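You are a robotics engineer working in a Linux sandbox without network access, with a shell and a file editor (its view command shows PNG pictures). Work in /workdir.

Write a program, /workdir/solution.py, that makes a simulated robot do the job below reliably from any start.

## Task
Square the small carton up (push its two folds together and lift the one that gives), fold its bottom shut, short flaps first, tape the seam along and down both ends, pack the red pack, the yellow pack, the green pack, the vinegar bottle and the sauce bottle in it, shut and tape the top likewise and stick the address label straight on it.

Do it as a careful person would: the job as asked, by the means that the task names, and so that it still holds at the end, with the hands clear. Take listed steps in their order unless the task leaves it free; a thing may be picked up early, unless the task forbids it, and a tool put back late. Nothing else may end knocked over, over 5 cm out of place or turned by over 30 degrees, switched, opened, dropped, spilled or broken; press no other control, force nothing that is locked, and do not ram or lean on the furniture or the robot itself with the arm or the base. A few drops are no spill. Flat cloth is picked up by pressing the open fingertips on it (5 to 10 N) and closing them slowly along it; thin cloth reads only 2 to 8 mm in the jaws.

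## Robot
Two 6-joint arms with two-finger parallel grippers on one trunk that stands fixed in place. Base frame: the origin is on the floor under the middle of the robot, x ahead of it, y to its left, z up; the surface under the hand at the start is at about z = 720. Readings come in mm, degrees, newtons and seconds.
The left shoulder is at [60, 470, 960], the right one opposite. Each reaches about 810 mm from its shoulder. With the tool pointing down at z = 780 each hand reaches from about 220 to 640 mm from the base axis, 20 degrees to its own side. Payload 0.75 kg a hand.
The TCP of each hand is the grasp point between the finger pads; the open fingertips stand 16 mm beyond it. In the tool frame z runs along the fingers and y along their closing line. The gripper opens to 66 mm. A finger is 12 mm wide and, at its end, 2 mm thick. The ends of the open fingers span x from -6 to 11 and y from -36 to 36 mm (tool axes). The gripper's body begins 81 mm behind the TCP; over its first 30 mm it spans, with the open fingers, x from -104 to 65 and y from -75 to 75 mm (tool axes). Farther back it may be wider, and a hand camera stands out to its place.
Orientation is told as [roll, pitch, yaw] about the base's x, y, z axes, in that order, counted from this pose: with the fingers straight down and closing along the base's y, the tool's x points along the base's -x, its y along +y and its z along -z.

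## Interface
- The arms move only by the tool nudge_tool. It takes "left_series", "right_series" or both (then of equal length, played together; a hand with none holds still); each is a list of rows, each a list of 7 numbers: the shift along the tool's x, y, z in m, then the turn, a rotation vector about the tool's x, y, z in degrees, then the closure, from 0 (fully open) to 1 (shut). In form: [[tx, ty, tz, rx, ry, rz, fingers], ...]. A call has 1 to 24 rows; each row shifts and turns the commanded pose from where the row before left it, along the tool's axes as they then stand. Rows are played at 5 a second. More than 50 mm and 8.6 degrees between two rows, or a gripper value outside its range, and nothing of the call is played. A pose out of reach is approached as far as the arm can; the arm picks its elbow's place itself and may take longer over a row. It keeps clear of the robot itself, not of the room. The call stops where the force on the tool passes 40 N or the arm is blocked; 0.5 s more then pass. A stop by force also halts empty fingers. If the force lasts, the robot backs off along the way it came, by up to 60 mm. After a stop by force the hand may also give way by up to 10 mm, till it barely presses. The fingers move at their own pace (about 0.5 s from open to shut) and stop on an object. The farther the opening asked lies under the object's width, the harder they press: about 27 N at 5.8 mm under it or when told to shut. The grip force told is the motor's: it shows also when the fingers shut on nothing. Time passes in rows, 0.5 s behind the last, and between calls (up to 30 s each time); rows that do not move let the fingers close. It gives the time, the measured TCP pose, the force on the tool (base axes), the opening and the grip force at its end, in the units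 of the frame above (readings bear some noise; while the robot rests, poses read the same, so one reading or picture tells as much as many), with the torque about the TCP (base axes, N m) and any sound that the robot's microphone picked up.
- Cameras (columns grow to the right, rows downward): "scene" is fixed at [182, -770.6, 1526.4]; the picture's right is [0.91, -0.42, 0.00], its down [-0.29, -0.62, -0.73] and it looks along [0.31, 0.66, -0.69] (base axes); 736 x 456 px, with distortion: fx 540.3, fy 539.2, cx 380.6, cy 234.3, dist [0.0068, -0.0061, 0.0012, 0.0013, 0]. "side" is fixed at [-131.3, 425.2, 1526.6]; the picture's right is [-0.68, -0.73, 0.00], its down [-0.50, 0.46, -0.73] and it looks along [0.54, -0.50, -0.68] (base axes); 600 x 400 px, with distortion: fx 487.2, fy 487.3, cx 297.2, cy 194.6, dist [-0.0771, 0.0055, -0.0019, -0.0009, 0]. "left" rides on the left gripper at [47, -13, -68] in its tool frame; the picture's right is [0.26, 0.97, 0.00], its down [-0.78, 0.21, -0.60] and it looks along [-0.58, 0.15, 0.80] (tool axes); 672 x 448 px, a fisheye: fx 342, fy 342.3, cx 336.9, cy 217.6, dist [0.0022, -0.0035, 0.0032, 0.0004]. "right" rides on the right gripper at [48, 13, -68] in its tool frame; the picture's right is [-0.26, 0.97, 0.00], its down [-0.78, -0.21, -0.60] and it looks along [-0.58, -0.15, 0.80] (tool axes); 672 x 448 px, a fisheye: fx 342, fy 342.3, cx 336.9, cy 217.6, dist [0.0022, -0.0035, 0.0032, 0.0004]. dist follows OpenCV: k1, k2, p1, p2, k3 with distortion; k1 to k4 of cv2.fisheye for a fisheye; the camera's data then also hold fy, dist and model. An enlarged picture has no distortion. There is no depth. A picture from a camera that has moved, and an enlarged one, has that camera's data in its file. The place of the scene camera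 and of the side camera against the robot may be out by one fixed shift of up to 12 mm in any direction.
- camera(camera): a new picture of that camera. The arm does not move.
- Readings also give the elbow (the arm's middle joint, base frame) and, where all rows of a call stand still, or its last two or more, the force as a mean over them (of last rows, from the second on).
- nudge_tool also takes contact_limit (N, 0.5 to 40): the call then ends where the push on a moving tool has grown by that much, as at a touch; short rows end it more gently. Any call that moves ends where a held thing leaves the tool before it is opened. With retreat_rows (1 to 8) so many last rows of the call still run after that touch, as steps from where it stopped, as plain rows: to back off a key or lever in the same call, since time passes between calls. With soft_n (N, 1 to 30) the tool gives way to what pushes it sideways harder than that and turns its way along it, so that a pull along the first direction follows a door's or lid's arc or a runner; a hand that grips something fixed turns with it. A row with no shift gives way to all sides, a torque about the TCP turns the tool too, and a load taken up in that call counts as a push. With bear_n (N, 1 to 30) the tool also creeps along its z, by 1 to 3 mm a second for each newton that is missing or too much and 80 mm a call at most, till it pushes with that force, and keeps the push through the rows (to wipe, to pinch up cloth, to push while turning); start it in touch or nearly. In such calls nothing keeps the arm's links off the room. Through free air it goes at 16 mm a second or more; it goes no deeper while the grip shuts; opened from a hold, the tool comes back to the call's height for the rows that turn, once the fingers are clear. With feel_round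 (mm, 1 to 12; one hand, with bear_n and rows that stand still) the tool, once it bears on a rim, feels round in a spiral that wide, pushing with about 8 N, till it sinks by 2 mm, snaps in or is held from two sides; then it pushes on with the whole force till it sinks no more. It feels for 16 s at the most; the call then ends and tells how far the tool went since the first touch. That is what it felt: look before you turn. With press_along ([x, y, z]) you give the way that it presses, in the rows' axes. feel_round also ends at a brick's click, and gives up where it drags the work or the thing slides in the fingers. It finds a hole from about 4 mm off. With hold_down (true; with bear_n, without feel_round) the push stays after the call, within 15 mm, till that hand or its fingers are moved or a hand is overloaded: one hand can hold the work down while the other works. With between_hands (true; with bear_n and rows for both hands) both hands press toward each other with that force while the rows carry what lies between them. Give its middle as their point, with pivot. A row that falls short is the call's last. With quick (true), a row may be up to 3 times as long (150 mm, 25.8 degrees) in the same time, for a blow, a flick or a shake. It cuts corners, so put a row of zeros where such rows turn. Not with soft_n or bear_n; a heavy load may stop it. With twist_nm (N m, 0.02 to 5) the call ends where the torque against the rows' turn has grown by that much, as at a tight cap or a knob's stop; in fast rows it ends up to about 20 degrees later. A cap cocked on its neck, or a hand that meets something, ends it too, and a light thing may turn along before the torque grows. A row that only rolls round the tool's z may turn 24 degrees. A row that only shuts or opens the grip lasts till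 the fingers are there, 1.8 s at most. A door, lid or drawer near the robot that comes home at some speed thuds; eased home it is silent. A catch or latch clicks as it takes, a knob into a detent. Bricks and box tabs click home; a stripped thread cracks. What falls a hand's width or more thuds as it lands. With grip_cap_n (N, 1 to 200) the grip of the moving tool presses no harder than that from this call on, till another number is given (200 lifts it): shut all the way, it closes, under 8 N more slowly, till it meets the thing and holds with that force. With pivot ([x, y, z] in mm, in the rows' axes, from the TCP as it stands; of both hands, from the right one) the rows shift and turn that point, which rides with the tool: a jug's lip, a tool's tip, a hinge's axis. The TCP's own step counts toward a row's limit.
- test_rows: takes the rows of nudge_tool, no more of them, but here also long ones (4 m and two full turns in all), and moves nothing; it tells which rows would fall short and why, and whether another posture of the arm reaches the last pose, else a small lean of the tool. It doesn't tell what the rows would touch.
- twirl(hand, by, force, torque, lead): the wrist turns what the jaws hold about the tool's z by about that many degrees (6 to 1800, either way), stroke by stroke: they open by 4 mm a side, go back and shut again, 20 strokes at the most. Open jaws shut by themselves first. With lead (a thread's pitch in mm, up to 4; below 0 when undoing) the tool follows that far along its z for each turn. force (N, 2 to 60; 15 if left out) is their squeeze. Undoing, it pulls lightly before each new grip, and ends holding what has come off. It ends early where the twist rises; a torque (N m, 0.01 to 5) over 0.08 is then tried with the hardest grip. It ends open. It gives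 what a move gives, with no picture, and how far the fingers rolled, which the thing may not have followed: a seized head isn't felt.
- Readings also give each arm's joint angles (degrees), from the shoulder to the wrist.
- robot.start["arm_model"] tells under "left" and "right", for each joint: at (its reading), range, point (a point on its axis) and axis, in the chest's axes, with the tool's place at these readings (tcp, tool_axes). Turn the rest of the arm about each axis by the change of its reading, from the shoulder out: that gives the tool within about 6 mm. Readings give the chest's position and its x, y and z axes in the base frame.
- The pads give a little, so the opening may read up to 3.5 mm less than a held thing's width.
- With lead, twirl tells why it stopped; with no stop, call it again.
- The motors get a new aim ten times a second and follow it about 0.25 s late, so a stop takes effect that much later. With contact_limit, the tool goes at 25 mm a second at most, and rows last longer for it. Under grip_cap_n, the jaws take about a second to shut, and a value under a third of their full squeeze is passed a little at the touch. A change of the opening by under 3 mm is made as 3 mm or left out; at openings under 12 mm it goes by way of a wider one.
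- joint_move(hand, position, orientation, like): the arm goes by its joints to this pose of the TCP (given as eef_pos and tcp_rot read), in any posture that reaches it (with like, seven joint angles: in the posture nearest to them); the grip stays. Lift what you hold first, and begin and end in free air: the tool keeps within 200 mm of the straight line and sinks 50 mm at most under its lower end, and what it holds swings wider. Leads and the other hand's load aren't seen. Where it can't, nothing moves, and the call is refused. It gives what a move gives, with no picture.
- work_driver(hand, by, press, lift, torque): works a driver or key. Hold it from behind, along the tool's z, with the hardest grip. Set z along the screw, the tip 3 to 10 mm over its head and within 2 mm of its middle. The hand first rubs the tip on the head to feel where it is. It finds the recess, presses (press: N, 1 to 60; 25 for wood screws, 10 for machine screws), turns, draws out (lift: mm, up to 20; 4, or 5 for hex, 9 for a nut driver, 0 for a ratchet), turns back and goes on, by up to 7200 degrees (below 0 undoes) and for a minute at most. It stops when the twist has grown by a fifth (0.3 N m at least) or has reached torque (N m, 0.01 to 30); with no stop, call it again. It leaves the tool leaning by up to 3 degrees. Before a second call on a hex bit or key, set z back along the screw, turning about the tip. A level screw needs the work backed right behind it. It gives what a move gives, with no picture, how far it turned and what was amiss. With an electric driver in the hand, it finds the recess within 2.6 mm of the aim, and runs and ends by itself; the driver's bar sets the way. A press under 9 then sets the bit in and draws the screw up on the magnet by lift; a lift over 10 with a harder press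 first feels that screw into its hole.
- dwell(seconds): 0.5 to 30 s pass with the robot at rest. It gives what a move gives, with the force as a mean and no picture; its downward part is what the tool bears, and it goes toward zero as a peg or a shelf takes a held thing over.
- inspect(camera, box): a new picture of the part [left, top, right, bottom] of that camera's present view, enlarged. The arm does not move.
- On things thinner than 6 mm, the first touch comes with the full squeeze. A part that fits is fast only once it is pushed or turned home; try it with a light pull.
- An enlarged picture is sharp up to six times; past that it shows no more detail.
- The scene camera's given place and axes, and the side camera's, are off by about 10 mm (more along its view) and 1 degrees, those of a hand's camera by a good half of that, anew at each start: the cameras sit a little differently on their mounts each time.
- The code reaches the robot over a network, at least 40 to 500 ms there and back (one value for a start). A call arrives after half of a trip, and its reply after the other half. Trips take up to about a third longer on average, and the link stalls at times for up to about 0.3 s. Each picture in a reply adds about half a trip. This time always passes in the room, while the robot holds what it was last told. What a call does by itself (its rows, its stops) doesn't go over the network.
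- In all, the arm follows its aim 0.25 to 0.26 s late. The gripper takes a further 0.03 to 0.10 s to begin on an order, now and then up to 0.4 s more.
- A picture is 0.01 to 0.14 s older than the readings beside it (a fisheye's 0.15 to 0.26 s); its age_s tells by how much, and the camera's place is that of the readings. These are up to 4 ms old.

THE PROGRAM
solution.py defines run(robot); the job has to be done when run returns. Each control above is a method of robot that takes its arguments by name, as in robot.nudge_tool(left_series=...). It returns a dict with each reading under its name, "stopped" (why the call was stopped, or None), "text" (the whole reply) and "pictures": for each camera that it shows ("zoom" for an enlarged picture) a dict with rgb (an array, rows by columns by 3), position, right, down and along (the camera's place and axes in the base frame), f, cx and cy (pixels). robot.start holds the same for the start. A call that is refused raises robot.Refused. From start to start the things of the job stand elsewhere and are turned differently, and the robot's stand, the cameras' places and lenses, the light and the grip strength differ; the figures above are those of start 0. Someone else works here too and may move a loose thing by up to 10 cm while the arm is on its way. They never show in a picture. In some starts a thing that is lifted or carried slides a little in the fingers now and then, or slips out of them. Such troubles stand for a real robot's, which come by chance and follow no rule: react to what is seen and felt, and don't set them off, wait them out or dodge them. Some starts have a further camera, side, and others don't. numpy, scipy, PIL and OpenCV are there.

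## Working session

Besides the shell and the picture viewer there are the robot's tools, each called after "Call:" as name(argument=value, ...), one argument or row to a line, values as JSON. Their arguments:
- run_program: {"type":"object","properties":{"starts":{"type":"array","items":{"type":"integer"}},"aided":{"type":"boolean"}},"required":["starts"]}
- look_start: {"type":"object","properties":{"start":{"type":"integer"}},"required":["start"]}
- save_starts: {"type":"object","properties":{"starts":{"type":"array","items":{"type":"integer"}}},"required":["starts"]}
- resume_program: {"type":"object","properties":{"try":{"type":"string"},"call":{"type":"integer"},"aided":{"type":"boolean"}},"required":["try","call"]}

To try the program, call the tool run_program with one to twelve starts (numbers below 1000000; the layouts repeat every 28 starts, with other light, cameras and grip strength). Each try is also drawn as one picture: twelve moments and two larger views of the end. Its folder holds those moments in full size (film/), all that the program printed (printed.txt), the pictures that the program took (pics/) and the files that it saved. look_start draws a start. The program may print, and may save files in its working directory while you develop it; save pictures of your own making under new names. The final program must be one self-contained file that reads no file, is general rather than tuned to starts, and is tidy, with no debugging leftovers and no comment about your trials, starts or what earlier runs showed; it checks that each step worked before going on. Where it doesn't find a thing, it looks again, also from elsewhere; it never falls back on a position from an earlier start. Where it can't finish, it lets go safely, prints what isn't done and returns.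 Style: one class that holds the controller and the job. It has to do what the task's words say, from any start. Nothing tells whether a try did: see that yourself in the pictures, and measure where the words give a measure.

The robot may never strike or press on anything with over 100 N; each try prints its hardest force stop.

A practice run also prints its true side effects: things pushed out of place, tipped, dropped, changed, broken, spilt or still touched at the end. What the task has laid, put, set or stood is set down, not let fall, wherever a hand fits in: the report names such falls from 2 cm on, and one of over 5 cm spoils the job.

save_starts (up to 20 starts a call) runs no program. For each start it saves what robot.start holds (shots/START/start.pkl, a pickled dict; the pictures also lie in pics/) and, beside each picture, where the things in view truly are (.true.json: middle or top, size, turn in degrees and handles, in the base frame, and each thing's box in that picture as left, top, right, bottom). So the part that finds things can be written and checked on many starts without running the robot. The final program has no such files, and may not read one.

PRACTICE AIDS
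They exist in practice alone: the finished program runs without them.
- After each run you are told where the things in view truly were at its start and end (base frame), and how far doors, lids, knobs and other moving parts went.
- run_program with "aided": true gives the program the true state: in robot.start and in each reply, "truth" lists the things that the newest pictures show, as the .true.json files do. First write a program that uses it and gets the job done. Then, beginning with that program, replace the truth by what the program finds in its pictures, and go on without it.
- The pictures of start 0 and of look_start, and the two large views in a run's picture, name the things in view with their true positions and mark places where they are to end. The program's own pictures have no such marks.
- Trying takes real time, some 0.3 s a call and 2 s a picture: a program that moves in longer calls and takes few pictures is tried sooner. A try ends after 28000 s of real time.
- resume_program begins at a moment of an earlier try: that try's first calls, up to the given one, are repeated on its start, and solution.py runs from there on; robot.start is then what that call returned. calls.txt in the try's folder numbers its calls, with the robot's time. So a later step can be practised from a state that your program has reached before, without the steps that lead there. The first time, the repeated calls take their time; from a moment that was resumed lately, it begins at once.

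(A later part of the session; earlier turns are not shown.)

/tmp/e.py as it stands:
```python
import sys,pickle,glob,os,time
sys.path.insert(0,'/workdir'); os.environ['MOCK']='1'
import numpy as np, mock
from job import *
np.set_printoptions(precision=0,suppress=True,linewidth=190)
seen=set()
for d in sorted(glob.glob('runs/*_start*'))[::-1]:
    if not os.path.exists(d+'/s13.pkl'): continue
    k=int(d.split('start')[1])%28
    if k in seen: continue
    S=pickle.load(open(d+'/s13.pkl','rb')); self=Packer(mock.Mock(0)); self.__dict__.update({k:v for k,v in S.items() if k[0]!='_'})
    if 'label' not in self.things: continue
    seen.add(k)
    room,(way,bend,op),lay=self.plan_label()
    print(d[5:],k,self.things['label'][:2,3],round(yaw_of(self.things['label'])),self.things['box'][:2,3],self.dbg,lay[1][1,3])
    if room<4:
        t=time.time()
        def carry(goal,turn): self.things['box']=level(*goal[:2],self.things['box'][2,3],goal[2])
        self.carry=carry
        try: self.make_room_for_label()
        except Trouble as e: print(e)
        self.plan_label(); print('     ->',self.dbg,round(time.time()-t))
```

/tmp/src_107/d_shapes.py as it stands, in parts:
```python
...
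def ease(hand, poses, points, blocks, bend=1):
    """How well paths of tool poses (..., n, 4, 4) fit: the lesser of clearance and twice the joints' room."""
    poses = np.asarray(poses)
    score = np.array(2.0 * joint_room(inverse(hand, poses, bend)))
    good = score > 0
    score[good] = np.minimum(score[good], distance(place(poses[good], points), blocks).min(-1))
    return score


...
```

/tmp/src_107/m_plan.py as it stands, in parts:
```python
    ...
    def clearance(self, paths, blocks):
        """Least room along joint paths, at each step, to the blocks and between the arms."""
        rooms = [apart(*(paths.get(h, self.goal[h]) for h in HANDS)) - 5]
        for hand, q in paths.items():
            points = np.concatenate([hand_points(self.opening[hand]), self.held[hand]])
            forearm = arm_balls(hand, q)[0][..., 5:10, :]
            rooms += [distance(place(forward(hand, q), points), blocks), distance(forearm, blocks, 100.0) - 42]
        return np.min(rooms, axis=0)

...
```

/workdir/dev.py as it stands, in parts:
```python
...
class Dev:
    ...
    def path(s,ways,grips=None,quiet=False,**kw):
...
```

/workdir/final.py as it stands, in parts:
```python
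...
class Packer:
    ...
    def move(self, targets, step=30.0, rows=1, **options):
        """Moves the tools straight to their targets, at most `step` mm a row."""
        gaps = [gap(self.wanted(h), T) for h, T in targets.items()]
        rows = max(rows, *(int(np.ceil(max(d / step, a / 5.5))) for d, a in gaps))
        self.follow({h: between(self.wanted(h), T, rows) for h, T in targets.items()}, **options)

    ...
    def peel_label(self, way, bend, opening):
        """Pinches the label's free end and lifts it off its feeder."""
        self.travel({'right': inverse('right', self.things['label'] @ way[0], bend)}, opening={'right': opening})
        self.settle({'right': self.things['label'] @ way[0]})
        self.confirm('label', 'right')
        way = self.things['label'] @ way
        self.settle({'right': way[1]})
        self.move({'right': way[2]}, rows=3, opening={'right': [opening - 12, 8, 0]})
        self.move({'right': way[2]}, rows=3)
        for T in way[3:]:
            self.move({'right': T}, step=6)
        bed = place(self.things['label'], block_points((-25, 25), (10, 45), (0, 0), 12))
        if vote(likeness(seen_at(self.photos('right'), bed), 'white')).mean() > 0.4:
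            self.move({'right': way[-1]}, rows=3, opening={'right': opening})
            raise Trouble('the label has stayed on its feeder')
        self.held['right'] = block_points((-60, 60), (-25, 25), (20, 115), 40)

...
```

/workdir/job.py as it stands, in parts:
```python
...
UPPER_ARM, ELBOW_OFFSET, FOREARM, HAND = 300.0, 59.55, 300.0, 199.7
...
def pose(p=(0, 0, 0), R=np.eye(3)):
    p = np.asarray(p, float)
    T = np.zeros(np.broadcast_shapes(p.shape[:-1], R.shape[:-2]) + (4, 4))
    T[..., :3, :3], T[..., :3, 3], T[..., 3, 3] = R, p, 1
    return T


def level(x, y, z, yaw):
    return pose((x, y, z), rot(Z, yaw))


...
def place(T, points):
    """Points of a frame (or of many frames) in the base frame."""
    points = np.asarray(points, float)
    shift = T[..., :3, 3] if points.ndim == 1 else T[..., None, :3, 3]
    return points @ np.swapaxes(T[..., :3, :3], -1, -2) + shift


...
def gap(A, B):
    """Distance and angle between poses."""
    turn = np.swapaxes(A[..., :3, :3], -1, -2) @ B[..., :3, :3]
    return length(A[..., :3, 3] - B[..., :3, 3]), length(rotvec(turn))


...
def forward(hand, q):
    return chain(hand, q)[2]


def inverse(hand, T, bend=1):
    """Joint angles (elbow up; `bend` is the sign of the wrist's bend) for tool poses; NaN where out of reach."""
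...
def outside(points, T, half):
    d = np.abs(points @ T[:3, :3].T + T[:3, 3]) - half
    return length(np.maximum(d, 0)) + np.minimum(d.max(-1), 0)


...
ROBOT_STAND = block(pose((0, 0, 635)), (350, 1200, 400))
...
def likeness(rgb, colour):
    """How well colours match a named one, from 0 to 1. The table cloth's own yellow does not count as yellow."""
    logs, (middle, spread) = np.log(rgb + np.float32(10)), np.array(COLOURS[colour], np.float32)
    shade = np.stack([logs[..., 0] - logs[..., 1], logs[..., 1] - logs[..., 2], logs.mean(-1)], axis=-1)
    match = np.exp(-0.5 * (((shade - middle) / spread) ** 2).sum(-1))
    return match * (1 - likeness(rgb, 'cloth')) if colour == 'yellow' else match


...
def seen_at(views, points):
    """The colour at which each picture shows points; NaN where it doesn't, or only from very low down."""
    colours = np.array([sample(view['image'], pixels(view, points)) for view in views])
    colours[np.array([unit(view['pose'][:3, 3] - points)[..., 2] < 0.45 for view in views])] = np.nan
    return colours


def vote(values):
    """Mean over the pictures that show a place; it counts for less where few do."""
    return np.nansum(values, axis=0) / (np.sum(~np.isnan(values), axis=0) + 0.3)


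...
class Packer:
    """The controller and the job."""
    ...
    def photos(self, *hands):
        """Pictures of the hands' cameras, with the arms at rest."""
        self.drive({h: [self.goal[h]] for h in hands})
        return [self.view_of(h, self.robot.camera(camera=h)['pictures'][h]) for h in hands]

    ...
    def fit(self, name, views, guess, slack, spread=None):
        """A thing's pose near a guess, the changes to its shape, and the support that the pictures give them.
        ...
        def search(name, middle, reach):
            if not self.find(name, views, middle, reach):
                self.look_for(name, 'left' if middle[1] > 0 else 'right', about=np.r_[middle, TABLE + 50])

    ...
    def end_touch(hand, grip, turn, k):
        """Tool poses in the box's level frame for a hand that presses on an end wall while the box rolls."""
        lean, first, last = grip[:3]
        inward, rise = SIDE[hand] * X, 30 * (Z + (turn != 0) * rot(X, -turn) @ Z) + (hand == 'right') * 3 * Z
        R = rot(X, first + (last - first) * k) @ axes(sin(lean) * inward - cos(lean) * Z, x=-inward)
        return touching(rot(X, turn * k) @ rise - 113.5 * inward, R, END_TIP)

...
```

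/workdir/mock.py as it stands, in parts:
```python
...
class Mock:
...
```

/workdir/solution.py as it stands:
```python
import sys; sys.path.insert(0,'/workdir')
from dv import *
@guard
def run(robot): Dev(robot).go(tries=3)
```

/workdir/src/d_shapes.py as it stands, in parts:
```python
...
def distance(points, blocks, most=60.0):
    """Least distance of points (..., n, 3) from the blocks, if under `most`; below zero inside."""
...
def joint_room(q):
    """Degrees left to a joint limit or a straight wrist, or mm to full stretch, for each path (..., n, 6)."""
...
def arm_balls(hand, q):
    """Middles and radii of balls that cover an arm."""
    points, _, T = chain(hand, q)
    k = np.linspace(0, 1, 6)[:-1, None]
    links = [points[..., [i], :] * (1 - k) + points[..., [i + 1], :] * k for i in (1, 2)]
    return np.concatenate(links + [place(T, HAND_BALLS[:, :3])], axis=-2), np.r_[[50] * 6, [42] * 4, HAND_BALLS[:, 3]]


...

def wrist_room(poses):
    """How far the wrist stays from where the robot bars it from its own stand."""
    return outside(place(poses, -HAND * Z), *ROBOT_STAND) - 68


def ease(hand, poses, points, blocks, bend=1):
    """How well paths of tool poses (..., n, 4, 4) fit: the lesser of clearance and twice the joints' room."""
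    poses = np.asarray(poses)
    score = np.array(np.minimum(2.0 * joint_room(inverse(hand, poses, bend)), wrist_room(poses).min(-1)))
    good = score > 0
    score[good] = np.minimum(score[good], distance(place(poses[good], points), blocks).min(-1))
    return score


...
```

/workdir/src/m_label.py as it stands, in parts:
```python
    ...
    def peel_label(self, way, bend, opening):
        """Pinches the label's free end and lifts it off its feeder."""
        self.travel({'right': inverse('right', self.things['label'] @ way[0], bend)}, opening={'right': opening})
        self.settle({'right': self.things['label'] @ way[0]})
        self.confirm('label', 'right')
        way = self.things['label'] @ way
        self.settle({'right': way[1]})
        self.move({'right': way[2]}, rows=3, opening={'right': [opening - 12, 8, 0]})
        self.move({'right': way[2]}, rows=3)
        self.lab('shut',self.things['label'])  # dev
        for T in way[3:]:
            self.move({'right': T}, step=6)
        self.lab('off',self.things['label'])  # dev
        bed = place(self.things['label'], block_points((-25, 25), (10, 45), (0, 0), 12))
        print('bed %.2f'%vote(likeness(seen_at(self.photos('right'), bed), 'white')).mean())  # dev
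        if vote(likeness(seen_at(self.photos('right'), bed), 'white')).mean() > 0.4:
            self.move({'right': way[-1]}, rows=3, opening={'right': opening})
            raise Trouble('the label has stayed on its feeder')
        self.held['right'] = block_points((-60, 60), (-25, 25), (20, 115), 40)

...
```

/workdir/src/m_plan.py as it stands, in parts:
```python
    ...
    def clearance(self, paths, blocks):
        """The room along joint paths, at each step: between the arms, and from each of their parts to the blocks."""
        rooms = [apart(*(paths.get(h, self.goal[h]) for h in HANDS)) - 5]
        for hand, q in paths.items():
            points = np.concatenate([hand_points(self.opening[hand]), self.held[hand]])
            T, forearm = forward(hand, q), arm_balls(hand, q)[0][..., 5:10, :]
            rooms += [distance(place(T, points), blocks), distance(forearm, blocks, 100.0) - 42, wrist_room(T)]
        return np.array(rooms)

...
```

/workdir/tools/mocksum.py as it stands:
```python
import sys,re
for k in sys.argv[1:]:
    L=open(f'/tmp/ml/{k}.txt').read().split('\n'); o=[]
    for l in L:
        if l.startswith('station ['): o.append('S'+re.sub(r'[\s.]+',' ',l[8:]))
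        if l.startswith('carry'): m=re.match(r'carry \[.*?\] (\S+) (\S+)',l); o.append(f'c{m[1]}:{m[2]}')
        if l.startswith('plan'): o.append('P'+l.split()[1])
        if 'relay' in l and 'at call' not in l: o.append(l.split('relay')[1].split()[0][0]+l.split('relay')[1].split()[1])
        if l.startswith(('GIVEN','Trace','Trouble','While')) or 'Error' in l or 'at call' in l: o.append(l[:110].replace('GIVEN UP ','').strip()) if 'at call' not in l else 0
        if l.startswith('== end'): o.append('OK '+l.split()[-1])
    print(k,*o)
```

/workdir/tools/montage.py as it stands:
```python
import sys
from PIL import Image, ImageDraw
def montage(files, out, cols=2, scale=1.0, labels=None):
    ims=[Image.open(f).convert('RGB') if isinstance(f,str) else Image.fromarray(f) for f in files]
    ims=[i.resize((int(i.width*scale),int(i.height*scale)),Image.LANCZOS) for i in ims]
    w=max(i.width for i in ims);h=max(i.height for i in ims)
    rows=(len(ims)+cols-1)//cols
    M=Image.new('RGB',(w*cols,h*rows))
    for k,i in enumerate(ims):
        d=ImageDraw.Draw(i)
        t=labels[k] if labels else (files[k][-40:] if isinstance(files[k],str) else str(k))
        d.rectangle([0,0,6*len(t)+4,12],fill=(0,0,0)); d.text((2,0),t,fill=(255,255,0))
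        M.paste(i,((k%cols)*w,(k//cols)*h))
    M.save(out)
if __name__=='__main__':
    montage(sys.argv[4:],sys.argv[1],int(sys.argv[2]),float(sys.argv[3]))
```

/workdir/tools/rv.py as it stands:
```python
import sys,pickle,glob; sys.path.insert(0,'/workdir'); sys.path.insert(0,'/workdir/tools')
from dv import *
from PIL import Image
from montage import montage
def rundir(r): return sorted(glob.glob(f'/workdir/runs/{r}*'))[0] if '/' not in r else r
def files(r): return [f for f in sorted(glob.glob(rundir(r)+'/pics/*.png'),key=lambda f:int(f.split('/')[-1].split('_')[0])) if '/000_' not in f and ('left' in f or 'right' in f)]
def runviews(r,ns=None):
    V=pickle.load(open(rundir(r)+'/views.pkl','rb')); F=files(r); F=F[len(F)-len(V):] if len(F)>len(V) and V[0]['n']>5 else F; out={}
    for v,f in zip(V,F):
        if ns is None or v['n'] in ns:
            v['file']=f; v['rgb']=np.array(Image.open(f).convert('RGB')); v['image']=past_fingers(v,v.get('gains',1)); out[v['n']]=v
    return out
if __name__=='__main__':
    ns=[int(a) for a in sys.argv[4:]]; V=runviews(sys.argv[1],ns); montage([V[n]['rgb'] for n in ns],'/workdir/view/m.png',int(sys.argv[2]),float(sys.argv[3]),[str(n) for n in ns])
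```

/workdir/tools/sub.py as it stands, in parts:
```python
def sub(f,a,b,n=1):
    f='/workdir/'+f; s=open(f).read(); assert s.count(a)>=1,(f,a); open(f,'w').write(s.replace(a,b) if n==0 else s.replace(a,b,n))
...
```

```bash
cd /workdir; cat src/m_find.py; sed -n 1,54p src/m_square.py; sed -n 125,160p src/m_square.py
```

```text
    # ------------------------------------------------------------------ finding things

    def model(self, name, changes=np.zeros(9)):
        if name != 'box':
            return MODELS[name]
        return box_model(self.shear + changes[0], self.flaps + changes[1:].reshape(2, 4))

    def fit(self, name, views, guess, slack, spread=None):
        """A thing's pose near a guess, the changes to its shape, and the support that the pictures give them.

        The thing may shift and turn on the table by about `slack`, or else by `spread` along and about its own axes.
        """
        def placed(numbers):
            return guess @ pose(numbers[:3], rot(numbers[3:6]))

        def shape(numbers):
            return [(colour, place(placed(numbers), part)) for colour, part in self.model(name, numbers[6:])]

        if not views:
            return guess, np.zeros(9), 0.0
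        up, loose = np.abs(guess[2, :3]).round(), np.zeros(9)
        if spread is None:
            spread = np.r_[slack * (1 - up) + 2 * up, slack / 2 * up * (name not in BOTTLES)]
        if name == 'box':
            loose = np.r_[5 * (self.flaps.max() < 30), np.interp(self.flaps.ravel(), [20, 50, 80, 89], [2, 8, 4, 0])]
        corners = np.concatenate([part for _, part in shape(np.zeros(15))])
        numbers, support = fit_outline(best_views(views, corners), shape, np.r_[spread, loose])
        return placed(numbers), numbers[6:], support

    def adopt(self, name, T, changes, support):
        """Believes a fit if the pictures support it well enough."""
        expected = name == 'box' and near(self.things[name], T)
        if support < LEAST_SUPPORT[name] * (0.55 if expected else 1):
            return False
        self.things[name], self.support = T, support
        if name == 'box':
            self.note_form(self.shear + changes[0], self.flaps + changes[1:].reshape(2, 4))
        if name in ATTACHED:
            self.things[ATTACHED[name][0]] = T @ pose(ATTACHED[name][1])
        return True

    def find(self, name, views, middle, reach):
        """Searches pictures for a thing within a reach (x, y) of a place, and where it was last seen."""
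        if name == 'box':
            return self.find_box(views, reach)
        last = self.things.get(name, level(*middle, TABLE + STANDS_AT.get(name, 0), 0))
        count = 7 if name == 'yellow pack' else 4
        guesses = candidates(views, MODELS[name], last[2, 3], middle, reach, YAWS[name], count)
        if name in self.things:
            period = ALIKE_AT.get(name, 360)
            turns = [period * round((yaw_of(last) - yaw_of(T)) / period) for T in guesses]
            guesses = [last, *(guesses @ pose(R=rot(Z, turns)))]
        return self.adopt(name, *likeliest([self.fit(name, views, T, 5) for T in guesses], name in self.things))

    def find_box(self, views, reach):
        """Searches for the box in any of the ways that it may now lie or stand, and its upper flaps may be folded."""
        box, shear, flaps, fits = self.things['box'], self.shear, self.flaps, []
        for roll, fold in itertools.product(self.rolls, [None, *self.folds]):
            if fold:
                self.note_flaps(*fold)
            turned_box = self.box_way(box, (*box[:2, 3], yaw_of(box)), roll, 2)[1][-1]
            R = rot(Z, -yaw_of(box)) @ turned_box[:3, :3]
            bulk = [('card', self.box_points(999) @ R.T * [1, 1, 0.3])]
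            yaws = yaw_of(box) + np.arange(-52, 53, 4)
            guesses = candidates(views, bulk, turned_box[2, 3], box[:2, 3], reach, yaws, 3)
            for guess in (turned_box, *(guesses @ pose(R=R))):
                T, changes, support = self.fit('box', views, guess, 9)
                fits.append((T, changes + np.r_[self.shear - shear, (self.flaps - flaps).ravel()], support))
            self.note_form(shear, flaps)
        return self.adopt('box', *likeliest(fits, len(self.rolls) == 1))

    def look_for(self, name, *hands, about=None):
        """Looks for a thing where it was last seen, from one side after another. Returns the pictures that show it."""
        size, middle = self.shapes[name]
        target, views = place(self.things[name], middle) if about is None else about, []
        for turn, height, far in ((0, 50, 1), (50, 65, 1.1), (-40, 60, 1.25), (20, 78, 1.4)):
            views += self.look(target, far * (190 + 0.6 * max(size)), {h: SIDE[h] * (92 + turn) for h in hands}, height)
            if len(views) > 1 and self.find(name, views[-3:], target[:2], (130 * far, 130 * far)):
                return views[-3:]
        raise Trouble(f'the {name} is not to be seen')

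    def confirm(self, name, *hands):
        """Corrects a thing's place from where the hands are. In doubt it is looked at from farther off."""
        last, postures, openings = self.things[name], {h: self.goal[h] for h in hands}, dict(self.opening)
        if self.find(name, self.photos(*hands), last[:2, 3], (110, 110)) and near(last, self.things[name]):
            if name == 'box' and len(hands) == 1:
                self.things[name] = between(last, self.things[name], 2)[0]
            return
        self.things[name] = last
        self.look_for(name, *hands)
        if not near(last, self.things[name]):
            raise Trouble(f'the {name} has been moved')
        self.travel(postures, openings)

    def find_table_edge(self, views):
        """The line where the grey floor ends and the coloured table begins."""
        x, y = np.arange(80, 520, 2.0), np.arange(-550, 300, 10.0)
        rgb = seen_at(views, np.stack(np.meshgrid(x, y, [TABLE], indexing='ij'), axis=-1)[:, :, 0])
        rise = ndimage.gaussian_filter1d(vote(np.tanh((rgb[..., 0] - 1.3 * rgb[..., 2]) / 15)), 4, axis=0, order=1)
        yaws = np.arange(-15, 15.1, 0.5)
        scores = np.array([ndimage.map_coordinates(rise, np.broadcast_arrays(
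            (x[:, None] - x[0] - tan(yaw) * y) / 2, np.arange(len(y))), order=1).mean(1) for yaw in yaws])
        k, i = np.unravel_index(scores.argmax(), scores.shape)
        self.things['far side'] = level(x[i], 0, TABLE, yaws[k])

    def balance(self, views):
        """Takes each camera's colour cast out of its pictures, by the colour that it gives the flat carton."""
        points = place(self.things['flat carton'], block_points((-150, 150), (-110, 110), (9, 9), 40))
        for hand in HANDS:
            own = [view for view in views if view['hand'] == hand]
            self.gains[hand] = self.gains[hand] * CARD_RGB / np.nanmedian(seen_at(own, points), axis=(0, 1))
            for view in own:
                view['image'] = past_fingers(view, self.gains[hand])

    def find_all(self, views):
        def search(name, middle, reach):
            if not self.find(name, views, middle, reach):
                self.look_for(name, 'left' if middle[1] > 0 else 'right', about=np.r_[middle, TABLE + 50])

        search('flat carton', (430, -100), (200, 300))
        self.balance(views)
        self.find_table_edge(views)
        self.find('card', views, place(self.things['far side'], (400, -270, 0))[:2], (90, 250))
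        for name, middle in (('tray', (450, 250)), ('label', (480, -350)), ('gun', (500, -450))):
            search(name, middle, (220, 280))
        for name in PACKS + BOTTLES:
            search(name, self.things['tray'][:2, 3], (160, 160))
    # ------------------------------------------------------------------ squaring up

    @staticmethod
    def fold_touch(hand, style, angle, out=0.0, up=0.0):
        """Fingertip and tool pose, in the flat carton's frame, on a fold when the walls stand at an angle.

        Only a fingertip's very edge can start a fold, since a flat face clamps its two layers. The left
        hand backs the lower layer with a corner, turned aside so that its other finger clears the rising wall.
        The style is the place along the folds, the left fold's travel, and which way round the hand is.
        """
        offset, travel, side = style
        angle = np.asarray(angle, float)
        zero = np.zeros(angle.shape)
        start = travel * np.interp(angle, [46, 60, 74, 90], [0, 0.27, 0.63, 1]) - 185
        if hand == 'left':
            turn, lean, back = (np.interp(angle, [0, 22, 45, 65, 90], v) for v in
                                ([55, 55, 78, 85, 85], [30, 30, 22, 15, 12], [0, 0, 14, 30, 48]))
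            tip = np.array([-2, -33.0 * side, 16])
            R = rot(Y, -back) @ rot(Z, side * turn) @ rot(Y, -lean) @ axes(-Z, y=X * side)
            point = [start - out, offset + zero, 1 + 15 * sin(back) + np.interp(angle, [34, 46], [0, 2]) + up]
        else:
            lean, tip = np.interp(angle, [0, 20, 60, 90], [10, 14, 14, 8]), np.array([3, 33.0 * side, 16])
            R = rot(Y, lean) @ axes(-Z, y=X * side)
            point = [start + 220 + 150 * cos(angle) + out, offset + zero, 3.7 + 150 * sin(angle) + up]
        return tip, touching(np.stack(point, axis=-1), R, tip)

    def plan_squaring(self, force):
        """Where the flat carton has to lie, and how to touch its folds, for both hands to fit and push with a force."""
        flat, blocks = self.things['flat carton'], self.obstacles('flat carton', 'table')
        moves = np.array(list(itertools.product(range(-80, 51, 10), range(-80, 61, 20), range(-24, 25, 6))))
        places = flat @ pose(moves * [1, 1, 0], rot(Z, moves[:, 2]))
        halfway = flat @ pose(moves * [0.5, 0.5, 0], rot(Z, moves[:, 2] / 2))
        rim = block_points((-185, 185), (-143, 143), (5, 6), 20)
        free = np.minimum(distance(place(places, rim), blocks), distance(place(halfway, rim), blocks) + 6)
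        effort = length(moves * [1, 1, 3]) / 25 + 6 * moves.any(1)
        angles, out, up = np.array([(2, 8, 80), (2, 8, 0)] + [(a, 0, 0) for a in (22, 46, 65, 90, 135)]).T
        best = (-np.inf,)
        for travel, offset in itertools.product((150, 110), (0, -25, 25, -45, 45)):
            cost = effort + abs(offset) / 12 + (150 - travel) / 40
            worth = np.flatnonzero(((free > 8) & (20 - cost > best[0])) | ~moves.any(1))
            room = distance(place(places[worth], along([[(travel - 295, w, 106) for w in (-143, 143)]], 20)[0]), blocks)
            sides = {}
            for hand in HANDS:
                tips, paths = zip(*[self.fold_touch(hand, (offset, travel, side), angles, out, up) for side in (1, -1)])
                scores = ease(hand, places[worth, None, None] @ paths, hand_points(OPENING, 8), blocks)
                room, sides[hand] = np.minimum(room, scores.max(1)), 1 - 2 * scores.argmax(1)
                q = np.nan_to_num(inverse(hand, places[worth] @ paths[0][1]))
                room = np.minimum(room, 20 + 4 * (self.strength(hand, q, places[worth, :3, 0], TIP) - force))
                room = np.minimum(room, self.inland(place(places[worth] @ paths[0][1], tips[0])))
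            for k, score in enumerate(np.minimum(room, 20) + 3 * np.minimum(room - 2, 0) - cost[worth]):
                if score > best[0]:
                    best = (score, room[k], places[worth[k]], {h: (offset, travel, int(sides[h][k])) for h in HANDS})
        return best[1:]

        self.move(at(60, 60, 230, ['left']))
        self.follow(at(np.linspace(92, 137, 14), 0, -4, ['right']), push={'right': (-u - 4 * Z, tips['right'])})
        self.note(135)  # dev
        self.take(self.robot.dwell(seconds=9))
        self.follow(at(np.arange(135, 89, -5), 5, 4, ['right']), push={'right': NO_PUSH})
        self.move(at(90, 22, 14, ['right']), step=10)
        self.move(at(90, 22, 70, ['right']))
        del self.things['flat carton']
        self.things['box'] = flat @ pose((styles['left'][1] - 75, 0, 76.6), rot(X, -90))
        return True

    def square_up(self):
        if 'flat carton' in self.things:
            self.open_flat_carton()
        self.look_for('box', *HANDS)
        if self.support < 0.2 or abs(self.shear) > 20:
            raise Trouble('the carton has sprung back')

    def open_flat_carton(self):
        """Draws the flat carton to where both hands reach its folds, and opens it, if need be with a changed touch."""
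        for height, force in ((0, 20), (-1, 23), (0.7, 25), (-1.5, 25)):
            for _ in range(4):
                _, place_for_it, styles = self.plan_squaring(force)
                print('plan',round(_),place_for_it[:2,3],round(yaw_of(place_for_it)),styles)  # dev
                if np.allclose(place_for_it, self.things['flat carton']):
                    break
                self.slide_carton(place_for_it)
                self.look_for('flat carton', *HANDS)
            else:
                raise Trouble('the flat carton does not slide')
            if self.open_sleeve(styles, height):
                return
            self.look_for('flat carton', *HANDS)
        raise Trouble('the carton stays flat')
```

```bash
cd /workdir; sed 's#/tmp/ml/#/tmp/ml_old/#' tools/mocksum.py > /tmp/ms_old.py; python3 /tmp/ms_old.py $(seq 0 27) | cut -c1-150; grep -h "^carry" /tmp/ml/{3,8,21}.txt /tmp/ml_old/{3,8,21}.txt; grep -h "^carry" runs/107_start{211,196,206}/log.txt
```

```text
0 P23 P23 S[370 -85 -41 ] 24 c-90:19 S[ 385 -160 -41 ] 28 c-90:18 c-90:18 [40.] [40.] [40.] [60.] [60.] OK 15
1 P20 P20 S[ 340 -100 -41 ] 22 c-90:22 c0:33 S[355 -85 -41 ] 11 c-90:13 c-90:11 l16 l16 l16 l25 l25 OK 14
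2 P25 P25 S[370 -85 -41 ] 21 c-90:27 S[ 385 -145 -41 ] 27 c-90:27 c-90:22 [40.] [40.] [40.] [100.] [100.] OK 12
3 P21 P21 S[ 340 -100 -41 ] 20 c-90:20 c0:32 S[ 370 -145 -41 ] 16 c-90:16 c-90:18 l25 l25 l25 l25 l25 OK 22
4 P18 P18 S[ 340 -100 -41 ] 31 c-90:21 c0:33 S[ 370 -130 -41 ] 29 c-90:8 c-90:10 [60.] [60.] [60.] [120.] [120.] OK 19
5 P7 P7 S[ 340 -100 -41 ] 31 c-90:12 S[ 370 -130 -41 ] 29 c-90:8 c-90:10 [60.] [60.] [60.] [80.] [80.] OK 23
6 P22 P22 S[ 370 -100 -41 ] 22 c-90:29 S[ 385 -160 -41 ] 16 c-90:16 c-90:24 l16 l16 l16 l25 l25 OK 21
7 P21 P21 S[ 340 -100 -41 ] 31 c0:26 c-90:18 S[ 370 -130 -41 ] 29 c-90:8 c-90:10 [60.] [60.] [60.] [120.] [120.] OK 16
8 P3 P3 S[ 340 -145 -45 ] 18 c-90:14 S[ 340 -175 -45 ] 6 c-90:7 c-90:6 l21 l21 l21 l25 OK 26
9 P28 P28 S[ 340 -100 -41 ] 19 c-90:19 c0:33 S[ 385 -100 -36 ] 8 c-90:8 c-90:8 l17 l17 l17 l25 l25 OK 29
10 P19 P19 S[355 -85 -41 ] 29 c-90:12 c0:38 S[ 370 -130 -41 ] 29 c-90:16 c-90:20 [60.] [60.] [60.] [100.] [100.] OK 15
11 P16 P16 S[385 -85 -41 ] 21 c-90:31 S[ 400 -145 -41 ] 24 c-90:26 c-90:22 [40.] [40.] [40.] [100.] [100.] OK 11
12 P20 P20 S[ 340 -100 -41 ] 31 c0:24 c-90:17 S[ 370 -145 -41 ] 30 c-90:7 c-90:16 [40.] [40.] [40.] [20.] [20.] OK 13
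13 P22 S[355 -85 -41 ] 29 c-90:28 S[355 -85 -41 ] 11 c-90:21 c-90:11 l7 r18 l7 r18 l7 r18 l15 l15 OK 14
14 P26 P26 S[ 340 -100 -41 ] 31 c-90:15 c0:33 S[370 -55 -36 ] 28 c-90:7 c-90:7 packing the red pack there is no room to hand the red pack over
15 P19 P19 S[ 340 -100 -41 ] 31 c-90:13 S[ 370 -145 -41 ] 30 c-90:8 c-90:10 [60.] [60.] [60.] [60.] [60.] OK 15
16 P21 P21 S[ 415 -115 -41 ] 7 c-90:22 c0:14 S[ 430 -145 -41 ] 13 c90:14 c90:13 l8 r20 l8 r20 l8 r20 l22 l22 OK 29
17 P20 P20 S[385 -85 -41 ] 18 c-90:14 S[ 400 -100 -41 ] 16 c-90:16 c-90:16 l7 r14 l7 r14 l7 r14 l13 l13 OK 12
18 P25 P25 S[370 -85 -41 ] 23 c-90:28 S[ 385 -160 -41 ] 28 c-90:31 c-90:21 [40.] [40.] [40.] [100.] [100.] OK 12
19 P26 P26 S[ 340 -100 -41 ] 31 c-90:19 c0:32 S[ 370 -130 -41 ] 29 c-90:8 c-90:10 [60.] [60.] [60.] [120.] [120.] OK 15
20 P18 P18 S[ 340 -100 -41 ] 30 c-90:26 S[ 370 -145 -41 ] 15 c-90:16 c-90:15 l24 l24 l24 l25 l25 OK 24
21 P23 P23 S[370 -85 -41 ] 24 c-90:20 S[ 400 -160 -41 ] 8 c-90:20 c-90:8 l21 l21 l21 l25 l25 OK 12
22 P23 P23 S[370 -85 -41 ] 23 c-90:15 S[ 385 -160 -41 ] 28 c-90:12 c-90:18 [20.] [20.] [20.] [0.] [0.] OK 12
23 P17 P17 S[ 370 -100 -41 ] 24 c-90:31 S[ 385 -160 -41 ] 17 c-90:19 c-90:17 l14 l19 l19 l25 l25 OK 23
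24 P19 P19 S[ 340 -100 -41 ] 31 c-90:19 c0:33 S[370 -55 -36 ] 28 c-90:7 c-90:7 packing the red pack there is no room to hand the red pack over
25 P28 S[340 -70 -36 ] 20 c-90:27 c0:20 S[415 -70 -41 ] 4 c90:19 c90:4 l15 l15 l15 l25 l25 OK 35
26 P24 S[ 340 -100 -41 ] 31 c-90:19 S[ 370 -145 -41 ] 30 c-90:7 c-90:16 [40.] [40.] [40.] [40.] [40.] OK 10
27 P20 P20 S[ 415 -100 -41 ] 9 c-90:13 S[ 415 -130 -41 ] 16 c90:16 c90:17 l7 r20 l8 r20 l8 r20 l24 l24 OK 12
carry [ 374.7 -131.7  -80. ] -90 20 {'left': (65, 30.0, -60.0, -1), 'right': (58, 0, 0, 1)}
carry [ 340. -100.  -41.] 0 32 {'left': (65, -15.0, -15.0, -1), 'right': (58, 0, 0, 1)}
carry [ 415.  -122.5  -80. ] -90 16 {'left': (65, 30.0, -60.0, -1), 'right': (54, 0, 0, 1)}
carry [ 370. -145.  -41.] -90 7 {'left': (58, 60.0, -30.0, -1), 'right': (54, 0, 25, 1)}
carry [ 340. -145.  -45.] -90 13 {'left': (65, 60.0, -30.0, -1), 'right': (54, 0, 0, 1)}
carry [ 445.  -192.5  -80. ] -90 11 {'left': (65, 45.0, -45.0, -1), 'right': (58, 0, 0, 1)}
carry [ 370. -160.  -41.] -90 2 {'left': (58, 60.0, -30.0, -1), 'right': (54, 0, 25, 1)}
carry [ 370. -100.  -41.] -90 16 {'left': (65, 15.0, -75.0, -1), 'right': (58, 0, 25, 1)}
carry [ 430.  -177.5  -50. ] -90 14 {'left': (65, 30.0, -60.0, -1), 'right': (54, 0, 25, 1)}
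carry [ 370. -175.  -41.] -90 5 {'left': (58, 45.0, -45.0, -1), 'right': (58, 0, 25, 1)}
carry [ 374.7 -131.7  -80. ] -90 20 {'left': (65, 30.0, -60.0, -1), 'right': (58, 0, 0, 1)}
carry [ 340. -100.  -41.] 0 32 {'left': (65, -15.0, -15.0, -1), 'right': (58, 0, 0, 1)}
carry [ 415.  -122.5  -80. ] -90 16 {'left': (65, 30.0, -60.0, -1), 'right': (54, 0, 0, 1)}
carry [ 370. -145.  -41.] -90 18 {'left': (58, 15.0, -75.0, -1), 'right': (54, 0, 25, 1)}
carry [ 340. -145.  -45.] -90 14 {'left': (65, 0.0, -90.0, -1), 'right': (54, 0, 0, 1)}
carry [ 430. -200.  -65.] -90 7 {'left': (65, 45.0, -45.0, -1), 'right': (58, 0, 25, 1)}
carry [ 340. -175.  -45.] -90 6 {'left': (58, 45.0, -45.0, -1), 'right': (58, 0, 25, -1)}
carry [370. -85. -41.] -90 20 {'left': (65, 15.0, -75.0, -1), 'right': (58, 0, 25, 1)}
carry [ 415.  -162.5  -50. ] -90 20 {'left': (65, 30.0, -60.0, -1), 'right': (58, 0, 25, 1)}
carry [ 400. -160.  -41.] -90 8 {'left': (65, 0.0, -90.0, -1), 'right': (54, 0, 25, 1)}
carry [ 340. -100.  -41.] -90 12 {'left': (65, 30.0, -60.0, -1), 'right': (58, 0, 0, 1)}
carry [ 442.5 -123.2  -80. ] -90 22 {'left': (65, 30.0, -60.0, -1), 'right': (54, 0, 0, 1)}
carry [ 370. -145.  -41.] -90 18 {'left': (58, 15.0, -75.0, -1), 'right': (54, 0, 25, 1)}
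carry [ 370. -100.  -41.] -90 28 {'left': (65, 15.0, -75.0, -1), 'right': (54, 0, 25, 1)}
carry [ 404.2 -132.2  -50. ] -90 16 {'left': (65, 45.0, -45.0, -1), 'right': (58, 0, 25, 1)}
carry [ 385. -160.  -41.] -90 19 {'left': (58, 0.0, -90.0, -1), 'right': (54, 0, 25, 1)}
carry [ 340. -100.  -41.] -90 19 {'left': (65, 30.0, -60.0, -1), 'right': (58, 0, 0, 1)}
carry [ 413.1 -116.1  -50. ] -90 14 {'left': (65, 30.0, -60.0, -1), 'right': (54, 0, 25, 1)}
carry [ 370. -130.  -41.] -90 12 {'left': (58, 15.0, -75.0, -1), 'right': (54, 0, 25, 1)}
```

```bash
cd /workdir; python3 - <<'E'
import sys,pickle,os
os.environ['MOCK']='1'
import numpy as np, mock
from job import *
p=Packer(mock.Mock(0))
for goal,grip in (((370,-145,790,-41),(58,15,-75)),((385,-160,790,-41),(58,0,-90)),((340,-175,790,-45),(58,45,-45))):
    T=level(*goal)@pose((-11,0,0))@p.end_touch('left',grip,-90,np.ones(()))
    print(outside(place(T,-HAND*Z),*ROBOT_STAND),place(T,-HAND*Z))
E
grep -n -B6 -A3 "robot's body" runs/106_start177/log.txt runs/015_start9/log.txt | cut -c1-220
```

```text
55.073410338359416 [228.22593873 162.11500292 849.1449628 ]
70.74324191135969 [245.74324191 150.01082897 820.        ]
69.07338403659273 [199.38595202 120.64794395 899.62551916]
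runs/106_start177/log.txt-169-      395 lifted l e[ 0.5 -0.1  2.1] F[-9 -5 -2] r e[2.  1.  0.2] F[14 -5  0] | ftf:1 lbf:90 lw:90 rbf:90 rw:90 c[412, -88, 895] -81 179
runs/106_start177/log.txt-170-      396 2 l e[ 0.4 -0.8 -1.3] F[-11   0  -5] r e[ 2.  -0.   2.2] F[11 -5  0] | fbf:90 ftf:1 lbf:90 lw:90 rbf:90 rw:90 c[429, -74, 910] -70 157
runs/106_start177/log.txt-171-      397 8 l e[-0.  -2.1  2. ] F[-7 -1 -5] r e[ 2.  -0.9  3.6] F[10 -6 -1] | fbf:90 ftf:1 lbf:90 lw:90 rbf:90 rw:90 c[436, -53, 900] -58 135
runs/106_start177/log.txt-172-      398 14 l e[ 1.  -0.4  4.3] F[-10   0   0] r e[ 2.9 -1.   3.6] F[ 9 -6  0] | fbf:90 ftf:1 lbf:90 lw:90 rbf:90 rw:90 c[432, -31, 867] -48 113
runs/106_start177/log.txt-173-      399 20 l e[ 0.7 -0.1  3.9] F[-10   0   1] r e[ 2.8 -2.5  3.4] F[ 8 -7  0] | fbf:90 ftf:1 lbf:90 lw:90 rbf:90 rw:90 c[414, -14, 812] -36 91
runs/106_start177/log.txt-174-      400 down l e[ 0.8 -0.7  5.9] F[-19   4   8] r e[2.4 1.2 5.6] F[12 -4  2] | fbf:90 ftf:1 lbf:90 lw:90 rbf:90 rw:90 c[414, -12, 792] -35 90
runs/106_start177/log.txt:175:   SHORT 402 left hand out of reach, approached as far as the arm can row 3 (row 3: the arm would meet the robot's body; short by 6.0 mm and 0.0 degrees)
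runs/106_start177/log.txt-176-   at call 402 in drive < follow < move < carry < shift_box < stand_box < <lambda>
runs/106_start177/log.txt-177-Trouble in turning the carton upright: a move ended early (out of reach)
runs/106_start177/log.txt-178-   leap left 407 [ 44.8   2.3 123.4   1.   16.8  38.3] [ 0.1 -0.2  0.2 -0.5  0.1  0.3]
--
runs/015_start9/log.txt-3-[ 493.8 -192.3  781.5] [  8.7 -34.7  40.8] [ 26.2  34.4 105.8  65.5  18.5 -76.9]
runs/015_start9/log.txt-4-t8 r p[ 495.4 -187.8  794.4] e[ 1.6  4.5 12.9] er[ 0.3 -1.8  1.1] F[-7.3 -4.  18.6] w64.8 g0 q[ 27  33 106  66  18 -78]
runs/015_start9/log.txt-5-[486.6 181.1 780.9] [ -8.7 -34.7 -38.8] [ 28.6  34.1 106.6  66.7  15.7 -74.6]
runs/015_start9/log.txt-6-t14 l p[485.7 182.3 780.4] e[-0.9  1.2 -0.5] er[ 0.3 -0.2 -0.1] F[ 0.8 -0.1  1. ] w66.0 g0 q[ 29  34 107  67  15 -75]
runs/015_start9/log.txt-7-[269.7 179.8 776.2] [ -8.7 -49.1 -11.5] [  73.2   26.8  143.1 -122.    43.7  176.3]
runs/015_start9/log.txt-8-t19 l p[269.6 178.5 831.2] e[-0.1 -1.3 55. ] er[-0.3 -0.  -0.1] F[ 0.3 -0.9  1.3] w66.0 g0 q[ 73  13 144  70 -38 -20]
runs/015_start9/log.txt:9:    left hand out of reach, approached as far as the arm can row 2 (row 2: the arm would meet the robot's body; short by 25.0 mm and 1.0 degrees)
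runs/015_start9/log.txt-10-[ 276.9 -198.9  777. ] [  8.7 -49.1  13.5] [  69.1   25.9  147.1 -131.1   44.8 -179.5]
```

```bash
cd /workdir; python3 - <<'E'
import sys; sys.path.insert(0,'tools')
from sub import *
sub('src/d_shapes.py','''def wrist_room(poses):
    """How far the wrist stays from where the robot bars it from its own stand."""
    return outside(place(poses, -HAND * Z), *ROBOT_STAND) - 68


''','')
sub('src/d_shapes.py',"np.array(np.minimum(2.0 * joint_room(inverse(hand, poses, bend)), wrist_room(poses).min(-1)))","np.array(2.0 * joint_room(inverse(hand, poses, bend)))")
sub('src/m_plan.py','''            T, forearm = forward(hand, q), arm_balls(hand, q)[0][..., 5:10, :]
            rooms += [distance(place(T, points), blocks), distance(forearm, blocks, 100.0) - 42, wrist_room(T)]
''','''            forearm = arm_balls(hand, q)[0][..., 5:10, :]
            rooms += [distance(place(forward(hand, q), points), blocks), distance(forearm, blocks, 100.0) - 42]
''')
sub('src/m_label.py',"""        print('bed %.2f'%vote(likeness(seen_at(self.photos('right'), bed), 'white')).mean())  # dev
        if vote(likeness(seen_at(self.photos('right'), bed), 'white')).mean() > 0.4:
""","""        white = vote(likeness(seen_at(self.photos('right'), bed), 'white')).mean()
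        print('bed %.2f'%white); white*=not hasattr(self.robot.r,'track') or not hasattr(self.robot.r,'aim')  # dev
        if white > 0.4:
""")
s=open('src/m_label.py').read().replace("white*=not hasattr(self.robot.r,'track') or not hasattr(self.robot.r,'aim')","white*=type(self.robot.r).__name__!='Mock'"); open('src/m_label.py','w').write(s)
E
tools/sol <<'E'
@guard
def run(robot): Dev(robot).go(tries=3)
E
python3 /tmp/e.py; tools/mockall.sh 5 8 15 16 3 21 23 4; python3 tools/mocksum.py 5 8 15 16 3 21 23 4; grep -H "^label" /tmp/ml/{5,8,15,16}.txt; grep -h "^bed" runs/10[678]_*/log.txt | sort | uniq -c
```

```text
108_start208 12 [ 469. -452.] -91 [ 373. -144.] (-20, 1, 30, 13, 44, 1) 33.0
107_start212 16 [ 599. -320.] -93 [ 429. -146.] (0, 1, -1, 16, 55, 1) 33.0
station [ 429. -101.  -42.] 12
     -> (0, -1, 18, 16, 44, 1) 12
107_start211 15 [ 458. -373.] -83 [ 372. -150.] (0, 1, 19, 16, 44, 1) 33.0
107_start210 14 [ 453. -324.] -82 [358. -85.] (0, 1, 26, 16, 44, 1) 33.0
107_start206 10 [ 493. -362.] -72 [ 374. -135.] (-20, -1, 30, 13, 44, 1) -33.0
107_start205 9 [ 462. -308.] -84 [386. -99.] (0, 1, 33, 16, 44, 1) 33.0
107_start202 6 [ 555. -376.] -94 [ 385. -161.] (0, -1, 12, 16, 44, 1) 33.0
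107_start201 5 [ 342. -374.] -80 [ 370. -132.] (20, -1, -10, 13, 55, 1) -33.0
station [335.   3. -82.] 3
     -> (60, 1, 3, 6, 55, 1) 12
107_start200 4 [ 437. -370.] -75 [ 373. -129.] (-20, -1, 20, 13, 44, 1) -33.0
107_start198 2 [ 547. -365.] -78 [ 386. -147.] (20, 1, 30, 13, 44, 1) -33.0
107_start196 0 [ 460. -412.] -84 [ 387. -162.] (-20, -1, 27, 13, 44, 1) 33.0
106_start195 27 [ 531. -360.] -102 [ 427. -132.] (0, -1, 19, 16, 32, 1) -33.0
106_start190 22 [ 515. -477.] -83 [ 373. -145.] (0, 1, 27, 16, 44, 1) 33.0
106_start163 23 [ 459. -469.] -94 [ 385. -167.] (-20, -1, 27, 13, 44, 1) 33.0
106_start158 18 [ 474. -411.] -91 [ 386. -161.] (0, 1, 23, 16, 44, 1) 33.0
106_start153 13 [ 440. -326.] -86 [357. -88.] (0, 1, 26, 16, 44, 1) 33.0
106_start148 8 [ 389. -461.] -94 [ 342. -178.] (-20, 1, 17, 13, 55, 1) 33.0
106_start143 3 [ 456. -382.] -83 [ 371. -149.] (0, 1, 17, 16, 44, 1) 33.0
102_start25 25 [ 438. -268.] -93 [415. -70.] (0, 1, 33, 16, 44, 1) -33.0
102_start21 21 [ 485. -481.] -87 [ 367. -175.] (-20, 1, 29, 13, 44, 1) 33.0
102_start11 11 [ 461. -367.] -85 [ 400. -146.] (0, 1, 21, 16, 44, 1) 33.0
102_start1 1 [ 462. -332.] -83 [357. -87.] (0, 1, 28, 16, 44, 1) 33.0
100_start7 7 [ 456. -358.] -86 [ 373. -132.] (0, 1, 23, 16, 44, 1) 33.0
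5 P8 P8 S[ 340 -100 -41 ] 25 c-90:21 S[ 370 -130 -41 ] 16 c-90:16 c-90:18 l25 l25 l25 l25 l25 S[335 -85 -81 ] 3 c0:3 OK 39
8 P3 P3 S[ 340 -145 -45 ] 19 c-90:15 S[ 340 -175 -45 ] 4 c-90:6 c-90:4 l22 l22 l22 l25 OK 41
15 P19 P19 S[ 340 -100 -41 ] 14 c-90:10 S[ 370 -145 -41 ] 16 c-90:16 c-90:18 l24 l24 l24 l25 l25 OK 21
16 P20 P20 S[ 415 -115 -41 ] 5 c-90:10 S[ 430 -145 -41 ] 10 c90:14 c90:10 l8 r20 l8 r20 l8 r20 l22 l22 S[ 430 -100 -41 ] 12 c0:8 OK 40
3 P21 P21 S[ 340 -100 -41 ] 20 c-90:20 c0:32 S[ 370 -145 -41 ] 16 c-90:16 c-90:18 l25 l25 l25 l25 l25 OK 22
21 P25 P25 S[ 370 -100 -41 ] 20 c-90:16 S[ 370 -175 -41 ] 12 c-90:14 c-90:12 l23 l23 l23 l25 l25 OK 22
23 P17 P17 S[ 370 -100 -41 ] 24 c-90:31 S[ 385 -160 -41 ] 17 c-90:19 c-90:17 l14 l19 l19 l25 l25 OK 23
4 P20 P20 S[ 340 -100 -41 ] 14 c-90:14 c0:31 S[ 370 -130 -41 ] 16 c-90:16 c-90:17 l22 l22 l21 l25 l25 OK 21
/tmp/ml/5.txt:label (60, 1, 3, 3, 55, 1)
/tmp/ml/8.txt:label (-20, 1, 17, 13, 55, 1)
/tmp/ml/15.txt:label (0, 1, 19, 16, 44, 1)
/tmp/ml/16.txt:label (0, -1, 20, 16, 44, 1)
      2 bed 0.00
      1 bed 0.06
      2 bed 0.11
      1 bed 0.15
      3 bed 0.18
      1 bed 0.19
      1 bed 0.21
      1 bed 0.25
```

```bash
cd /workdir; cat > /tmp/h.py <<'E'
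import sys,re; sys.path.insert(0,'tools')
from rv import *
import mock
p=Packer(mock.Mock(0)); ims=[];tags=[]
for d in sorted(glob.glob('runs/10[67]_start*')):
    log=open(d+'/log.txt').read()
    m=re.search(r'saw label \[(\d+)\].*\n.* shut .*\n\s+(\d+) off',log)
    if not m: continue
    a,b=int(m[1]),int(m[2]); V=runviews(d,[a,b]); L=V[b]['things']['label']
    s=[p.fit('stuck label',[V[n]],L,3) for n in (a,b)]
    print(d[5:],re.search(r'label \(.*',log)[0],['%.2f'%x[2] for x in s],gap(s[1][0],L)[0].round(),re.findall('bed .*',log)[:1]); ims.append(V[b]['rgb']); tags.append(d[5:])
montage(ims[-12:],'/workdir/view/m.png',4,.5,tags[-12:])
E
python3 /tmp/h.py
```

```text
106_start143 label (0, 1, 20, 16, 44) ['0.68', '0.02'] 0.0 []
106_start148 label (-20, 1, 22, 13, 55) ['0.71', '0.03'] 0.0 []
106_start153 label (0, 1, 33, 16, 44) ['0.64', '0.03'] 1.0 []
106_start158 label (0, 1, 30, 16, 44) ['0.67', '0.06'] 2.0 []
106_start163 label (0, 1, 25, 16, 44) ['0.70', '0.02'] 0.0 []
106_start190 label (0, 1, 25, 16, 44) ['0.61', '0.03'] 0.0 []
106_start195 label (0, -1, 20, 16, 32) ['0.67', '0.01'] 2.0 []
107_start196 label (0, 1, 20, 16, 44) ['0.63', '0.15'] 19.0 ['bed 0.18']
107_start198 label (0, 1, 23, 16, 32) ['0.58', '0.02'] 0.0 ['bed 0.25']
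107_start200 label (0, 1, 21, 16, 32) ['0.60', '0.02'] 1.0 ['bed 0.18']
107_start201 label (40, 1, 2, 9, 55) ['0.65', '0.00'] 0.0 ['bed 0.00']
107_start202 label (20, 1, 24, 13, 44) ['0.65', '0.03'] 1.0 ['bed 0.06']
107_start205 label (0, 1, 33, 16, 44) ['0.67', '0.06'] 2.0 ['bed 0.18']
107_start206 label (0, 1, 22, 16, 44) ['0.63', '0.08'] 3.0 ['bed 0.21']
107_start208 label (0, 1, 22, 16, 44) ['0.66', '0.06'] 1.0 ['bed 0.11']
107_start210 label (0, 1, 33, 16, 44) ['0.64', '0.07'] 1.0 ['bed 0.19']
107_start211 label (0, 1, 23, 16, 44) ['0.67', '0.03'] 1.0 ['bed 0.15']
107_start212 label (40, -1, 22, 9, 55) ['0.65', '0.02'] 0.0 ['bed 0.00']
```

View /workdir/view/m.png

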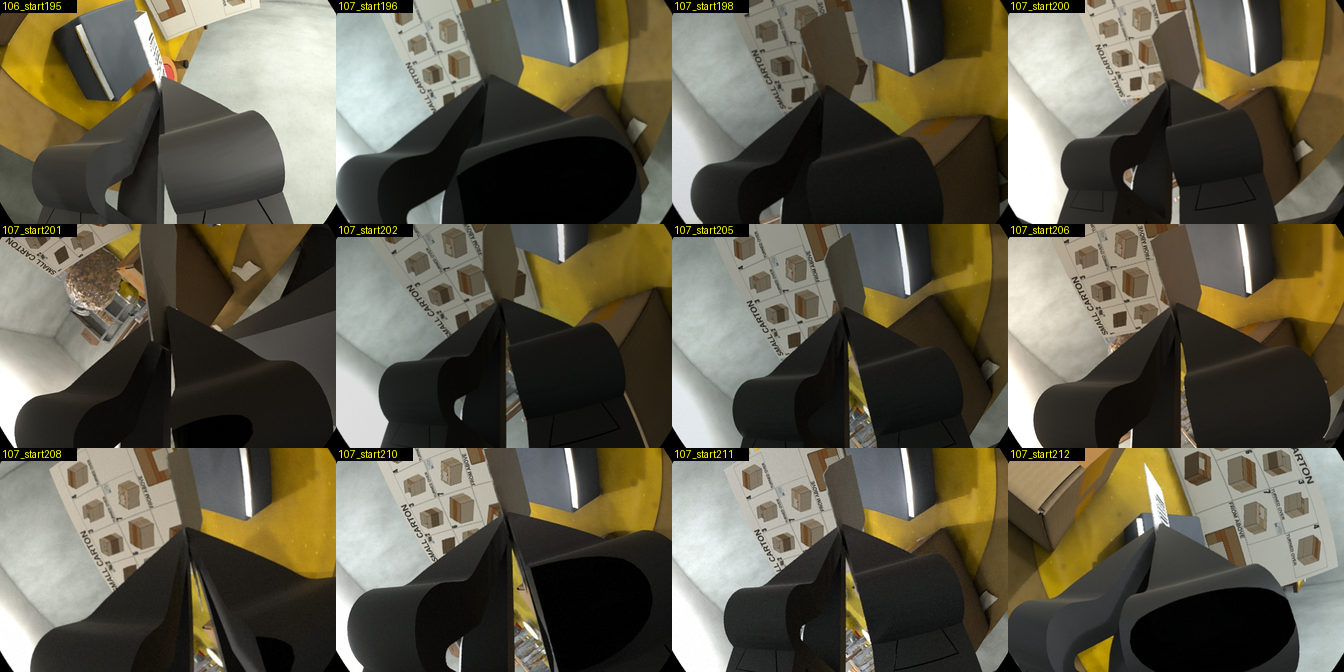

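```bash
cd /workdir; python3 - <<'E'
import sys; sys.path.insert(0,'tools')
from sub import *
s=open('src/m_label.py').read()
a=s.index("        bed = place(self.things['label']"); b=s.index("            self.move({'right': way[-1]}, rows=3, opening")
s=s[:a]+'''        support = self.fit('stuck label', self.photos('right'), self.things['label'], 3)[2]
        print('bed %.2f'%support); support*=type(self.robot.r).__name__!='Mock'  # dev
        if support > 0.35:
'''+s[b:]
open('src/m_label.py','w').write(s)
E
tools/sol <<'E'
@guard
def run(robot): Dev(robot).go(tries=3)
E
tools/mockall.sh 0 17; python3 tools/mocksum.py 0 17; cat build.py; awk 'length>120' final.py; python3 -m pyflakes final.py 2>&1 | head
```

```text
0 P23 P23 S[ 370 -100 -41 ] 22 c-90:27 S[ 385 -160 -41 ] 14 c-90:14 c-90:25 l16 l16 l16 l25 l25 OK 22
17 P21 P21 S[385 -85 -41 ] 19 c-90:15 S[ 385 -100 -41 ] 20 c-90:25 c-90:20 l8 r16 l8 r16 l8 r16 l14 l14 OK 23
"""Concatenates src/ into job.py (the self-contained program)."""
import glob
mod=''.join(open(f).read() for f in sorted(glob.glob('/workdir/src/[a-l]_*.py')))
order=['control','plan','sight','find','hold','square','carry','flaps','tape','pack','label','job']
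import os
meth='\n'.join(open(f'/workdir/src/m_{n}.py').read() for n in order if os.path.exists(f'/workdir/src/m_{n}.py'))
open('/workdir/job.py','w').write(mod+'\n\nclass Packer:\n    """The controller and the job."""\n\n'+meth+'\n\ndef run(robot):\n    Packer(robot).work()\n')
open('/workdir/final.py','w').write(''.join(l for l in open('/workdir/job.py') if not l.rstrip().endswith('# dev')))
python3.13: No module named pyflakes
```

```bash
cd /workdir; cp final.py solution.py; cp final.py /tmp/final_109.py; grep -n "dev\|dbg\|self\.note(\|self\.lab(\|self\.see(" solution.py | head; python3 -c "import ast;ast.parse(open('solution.py').read())"; wc solution.py
```

```text
  2125  14852 116112 solution.py
```

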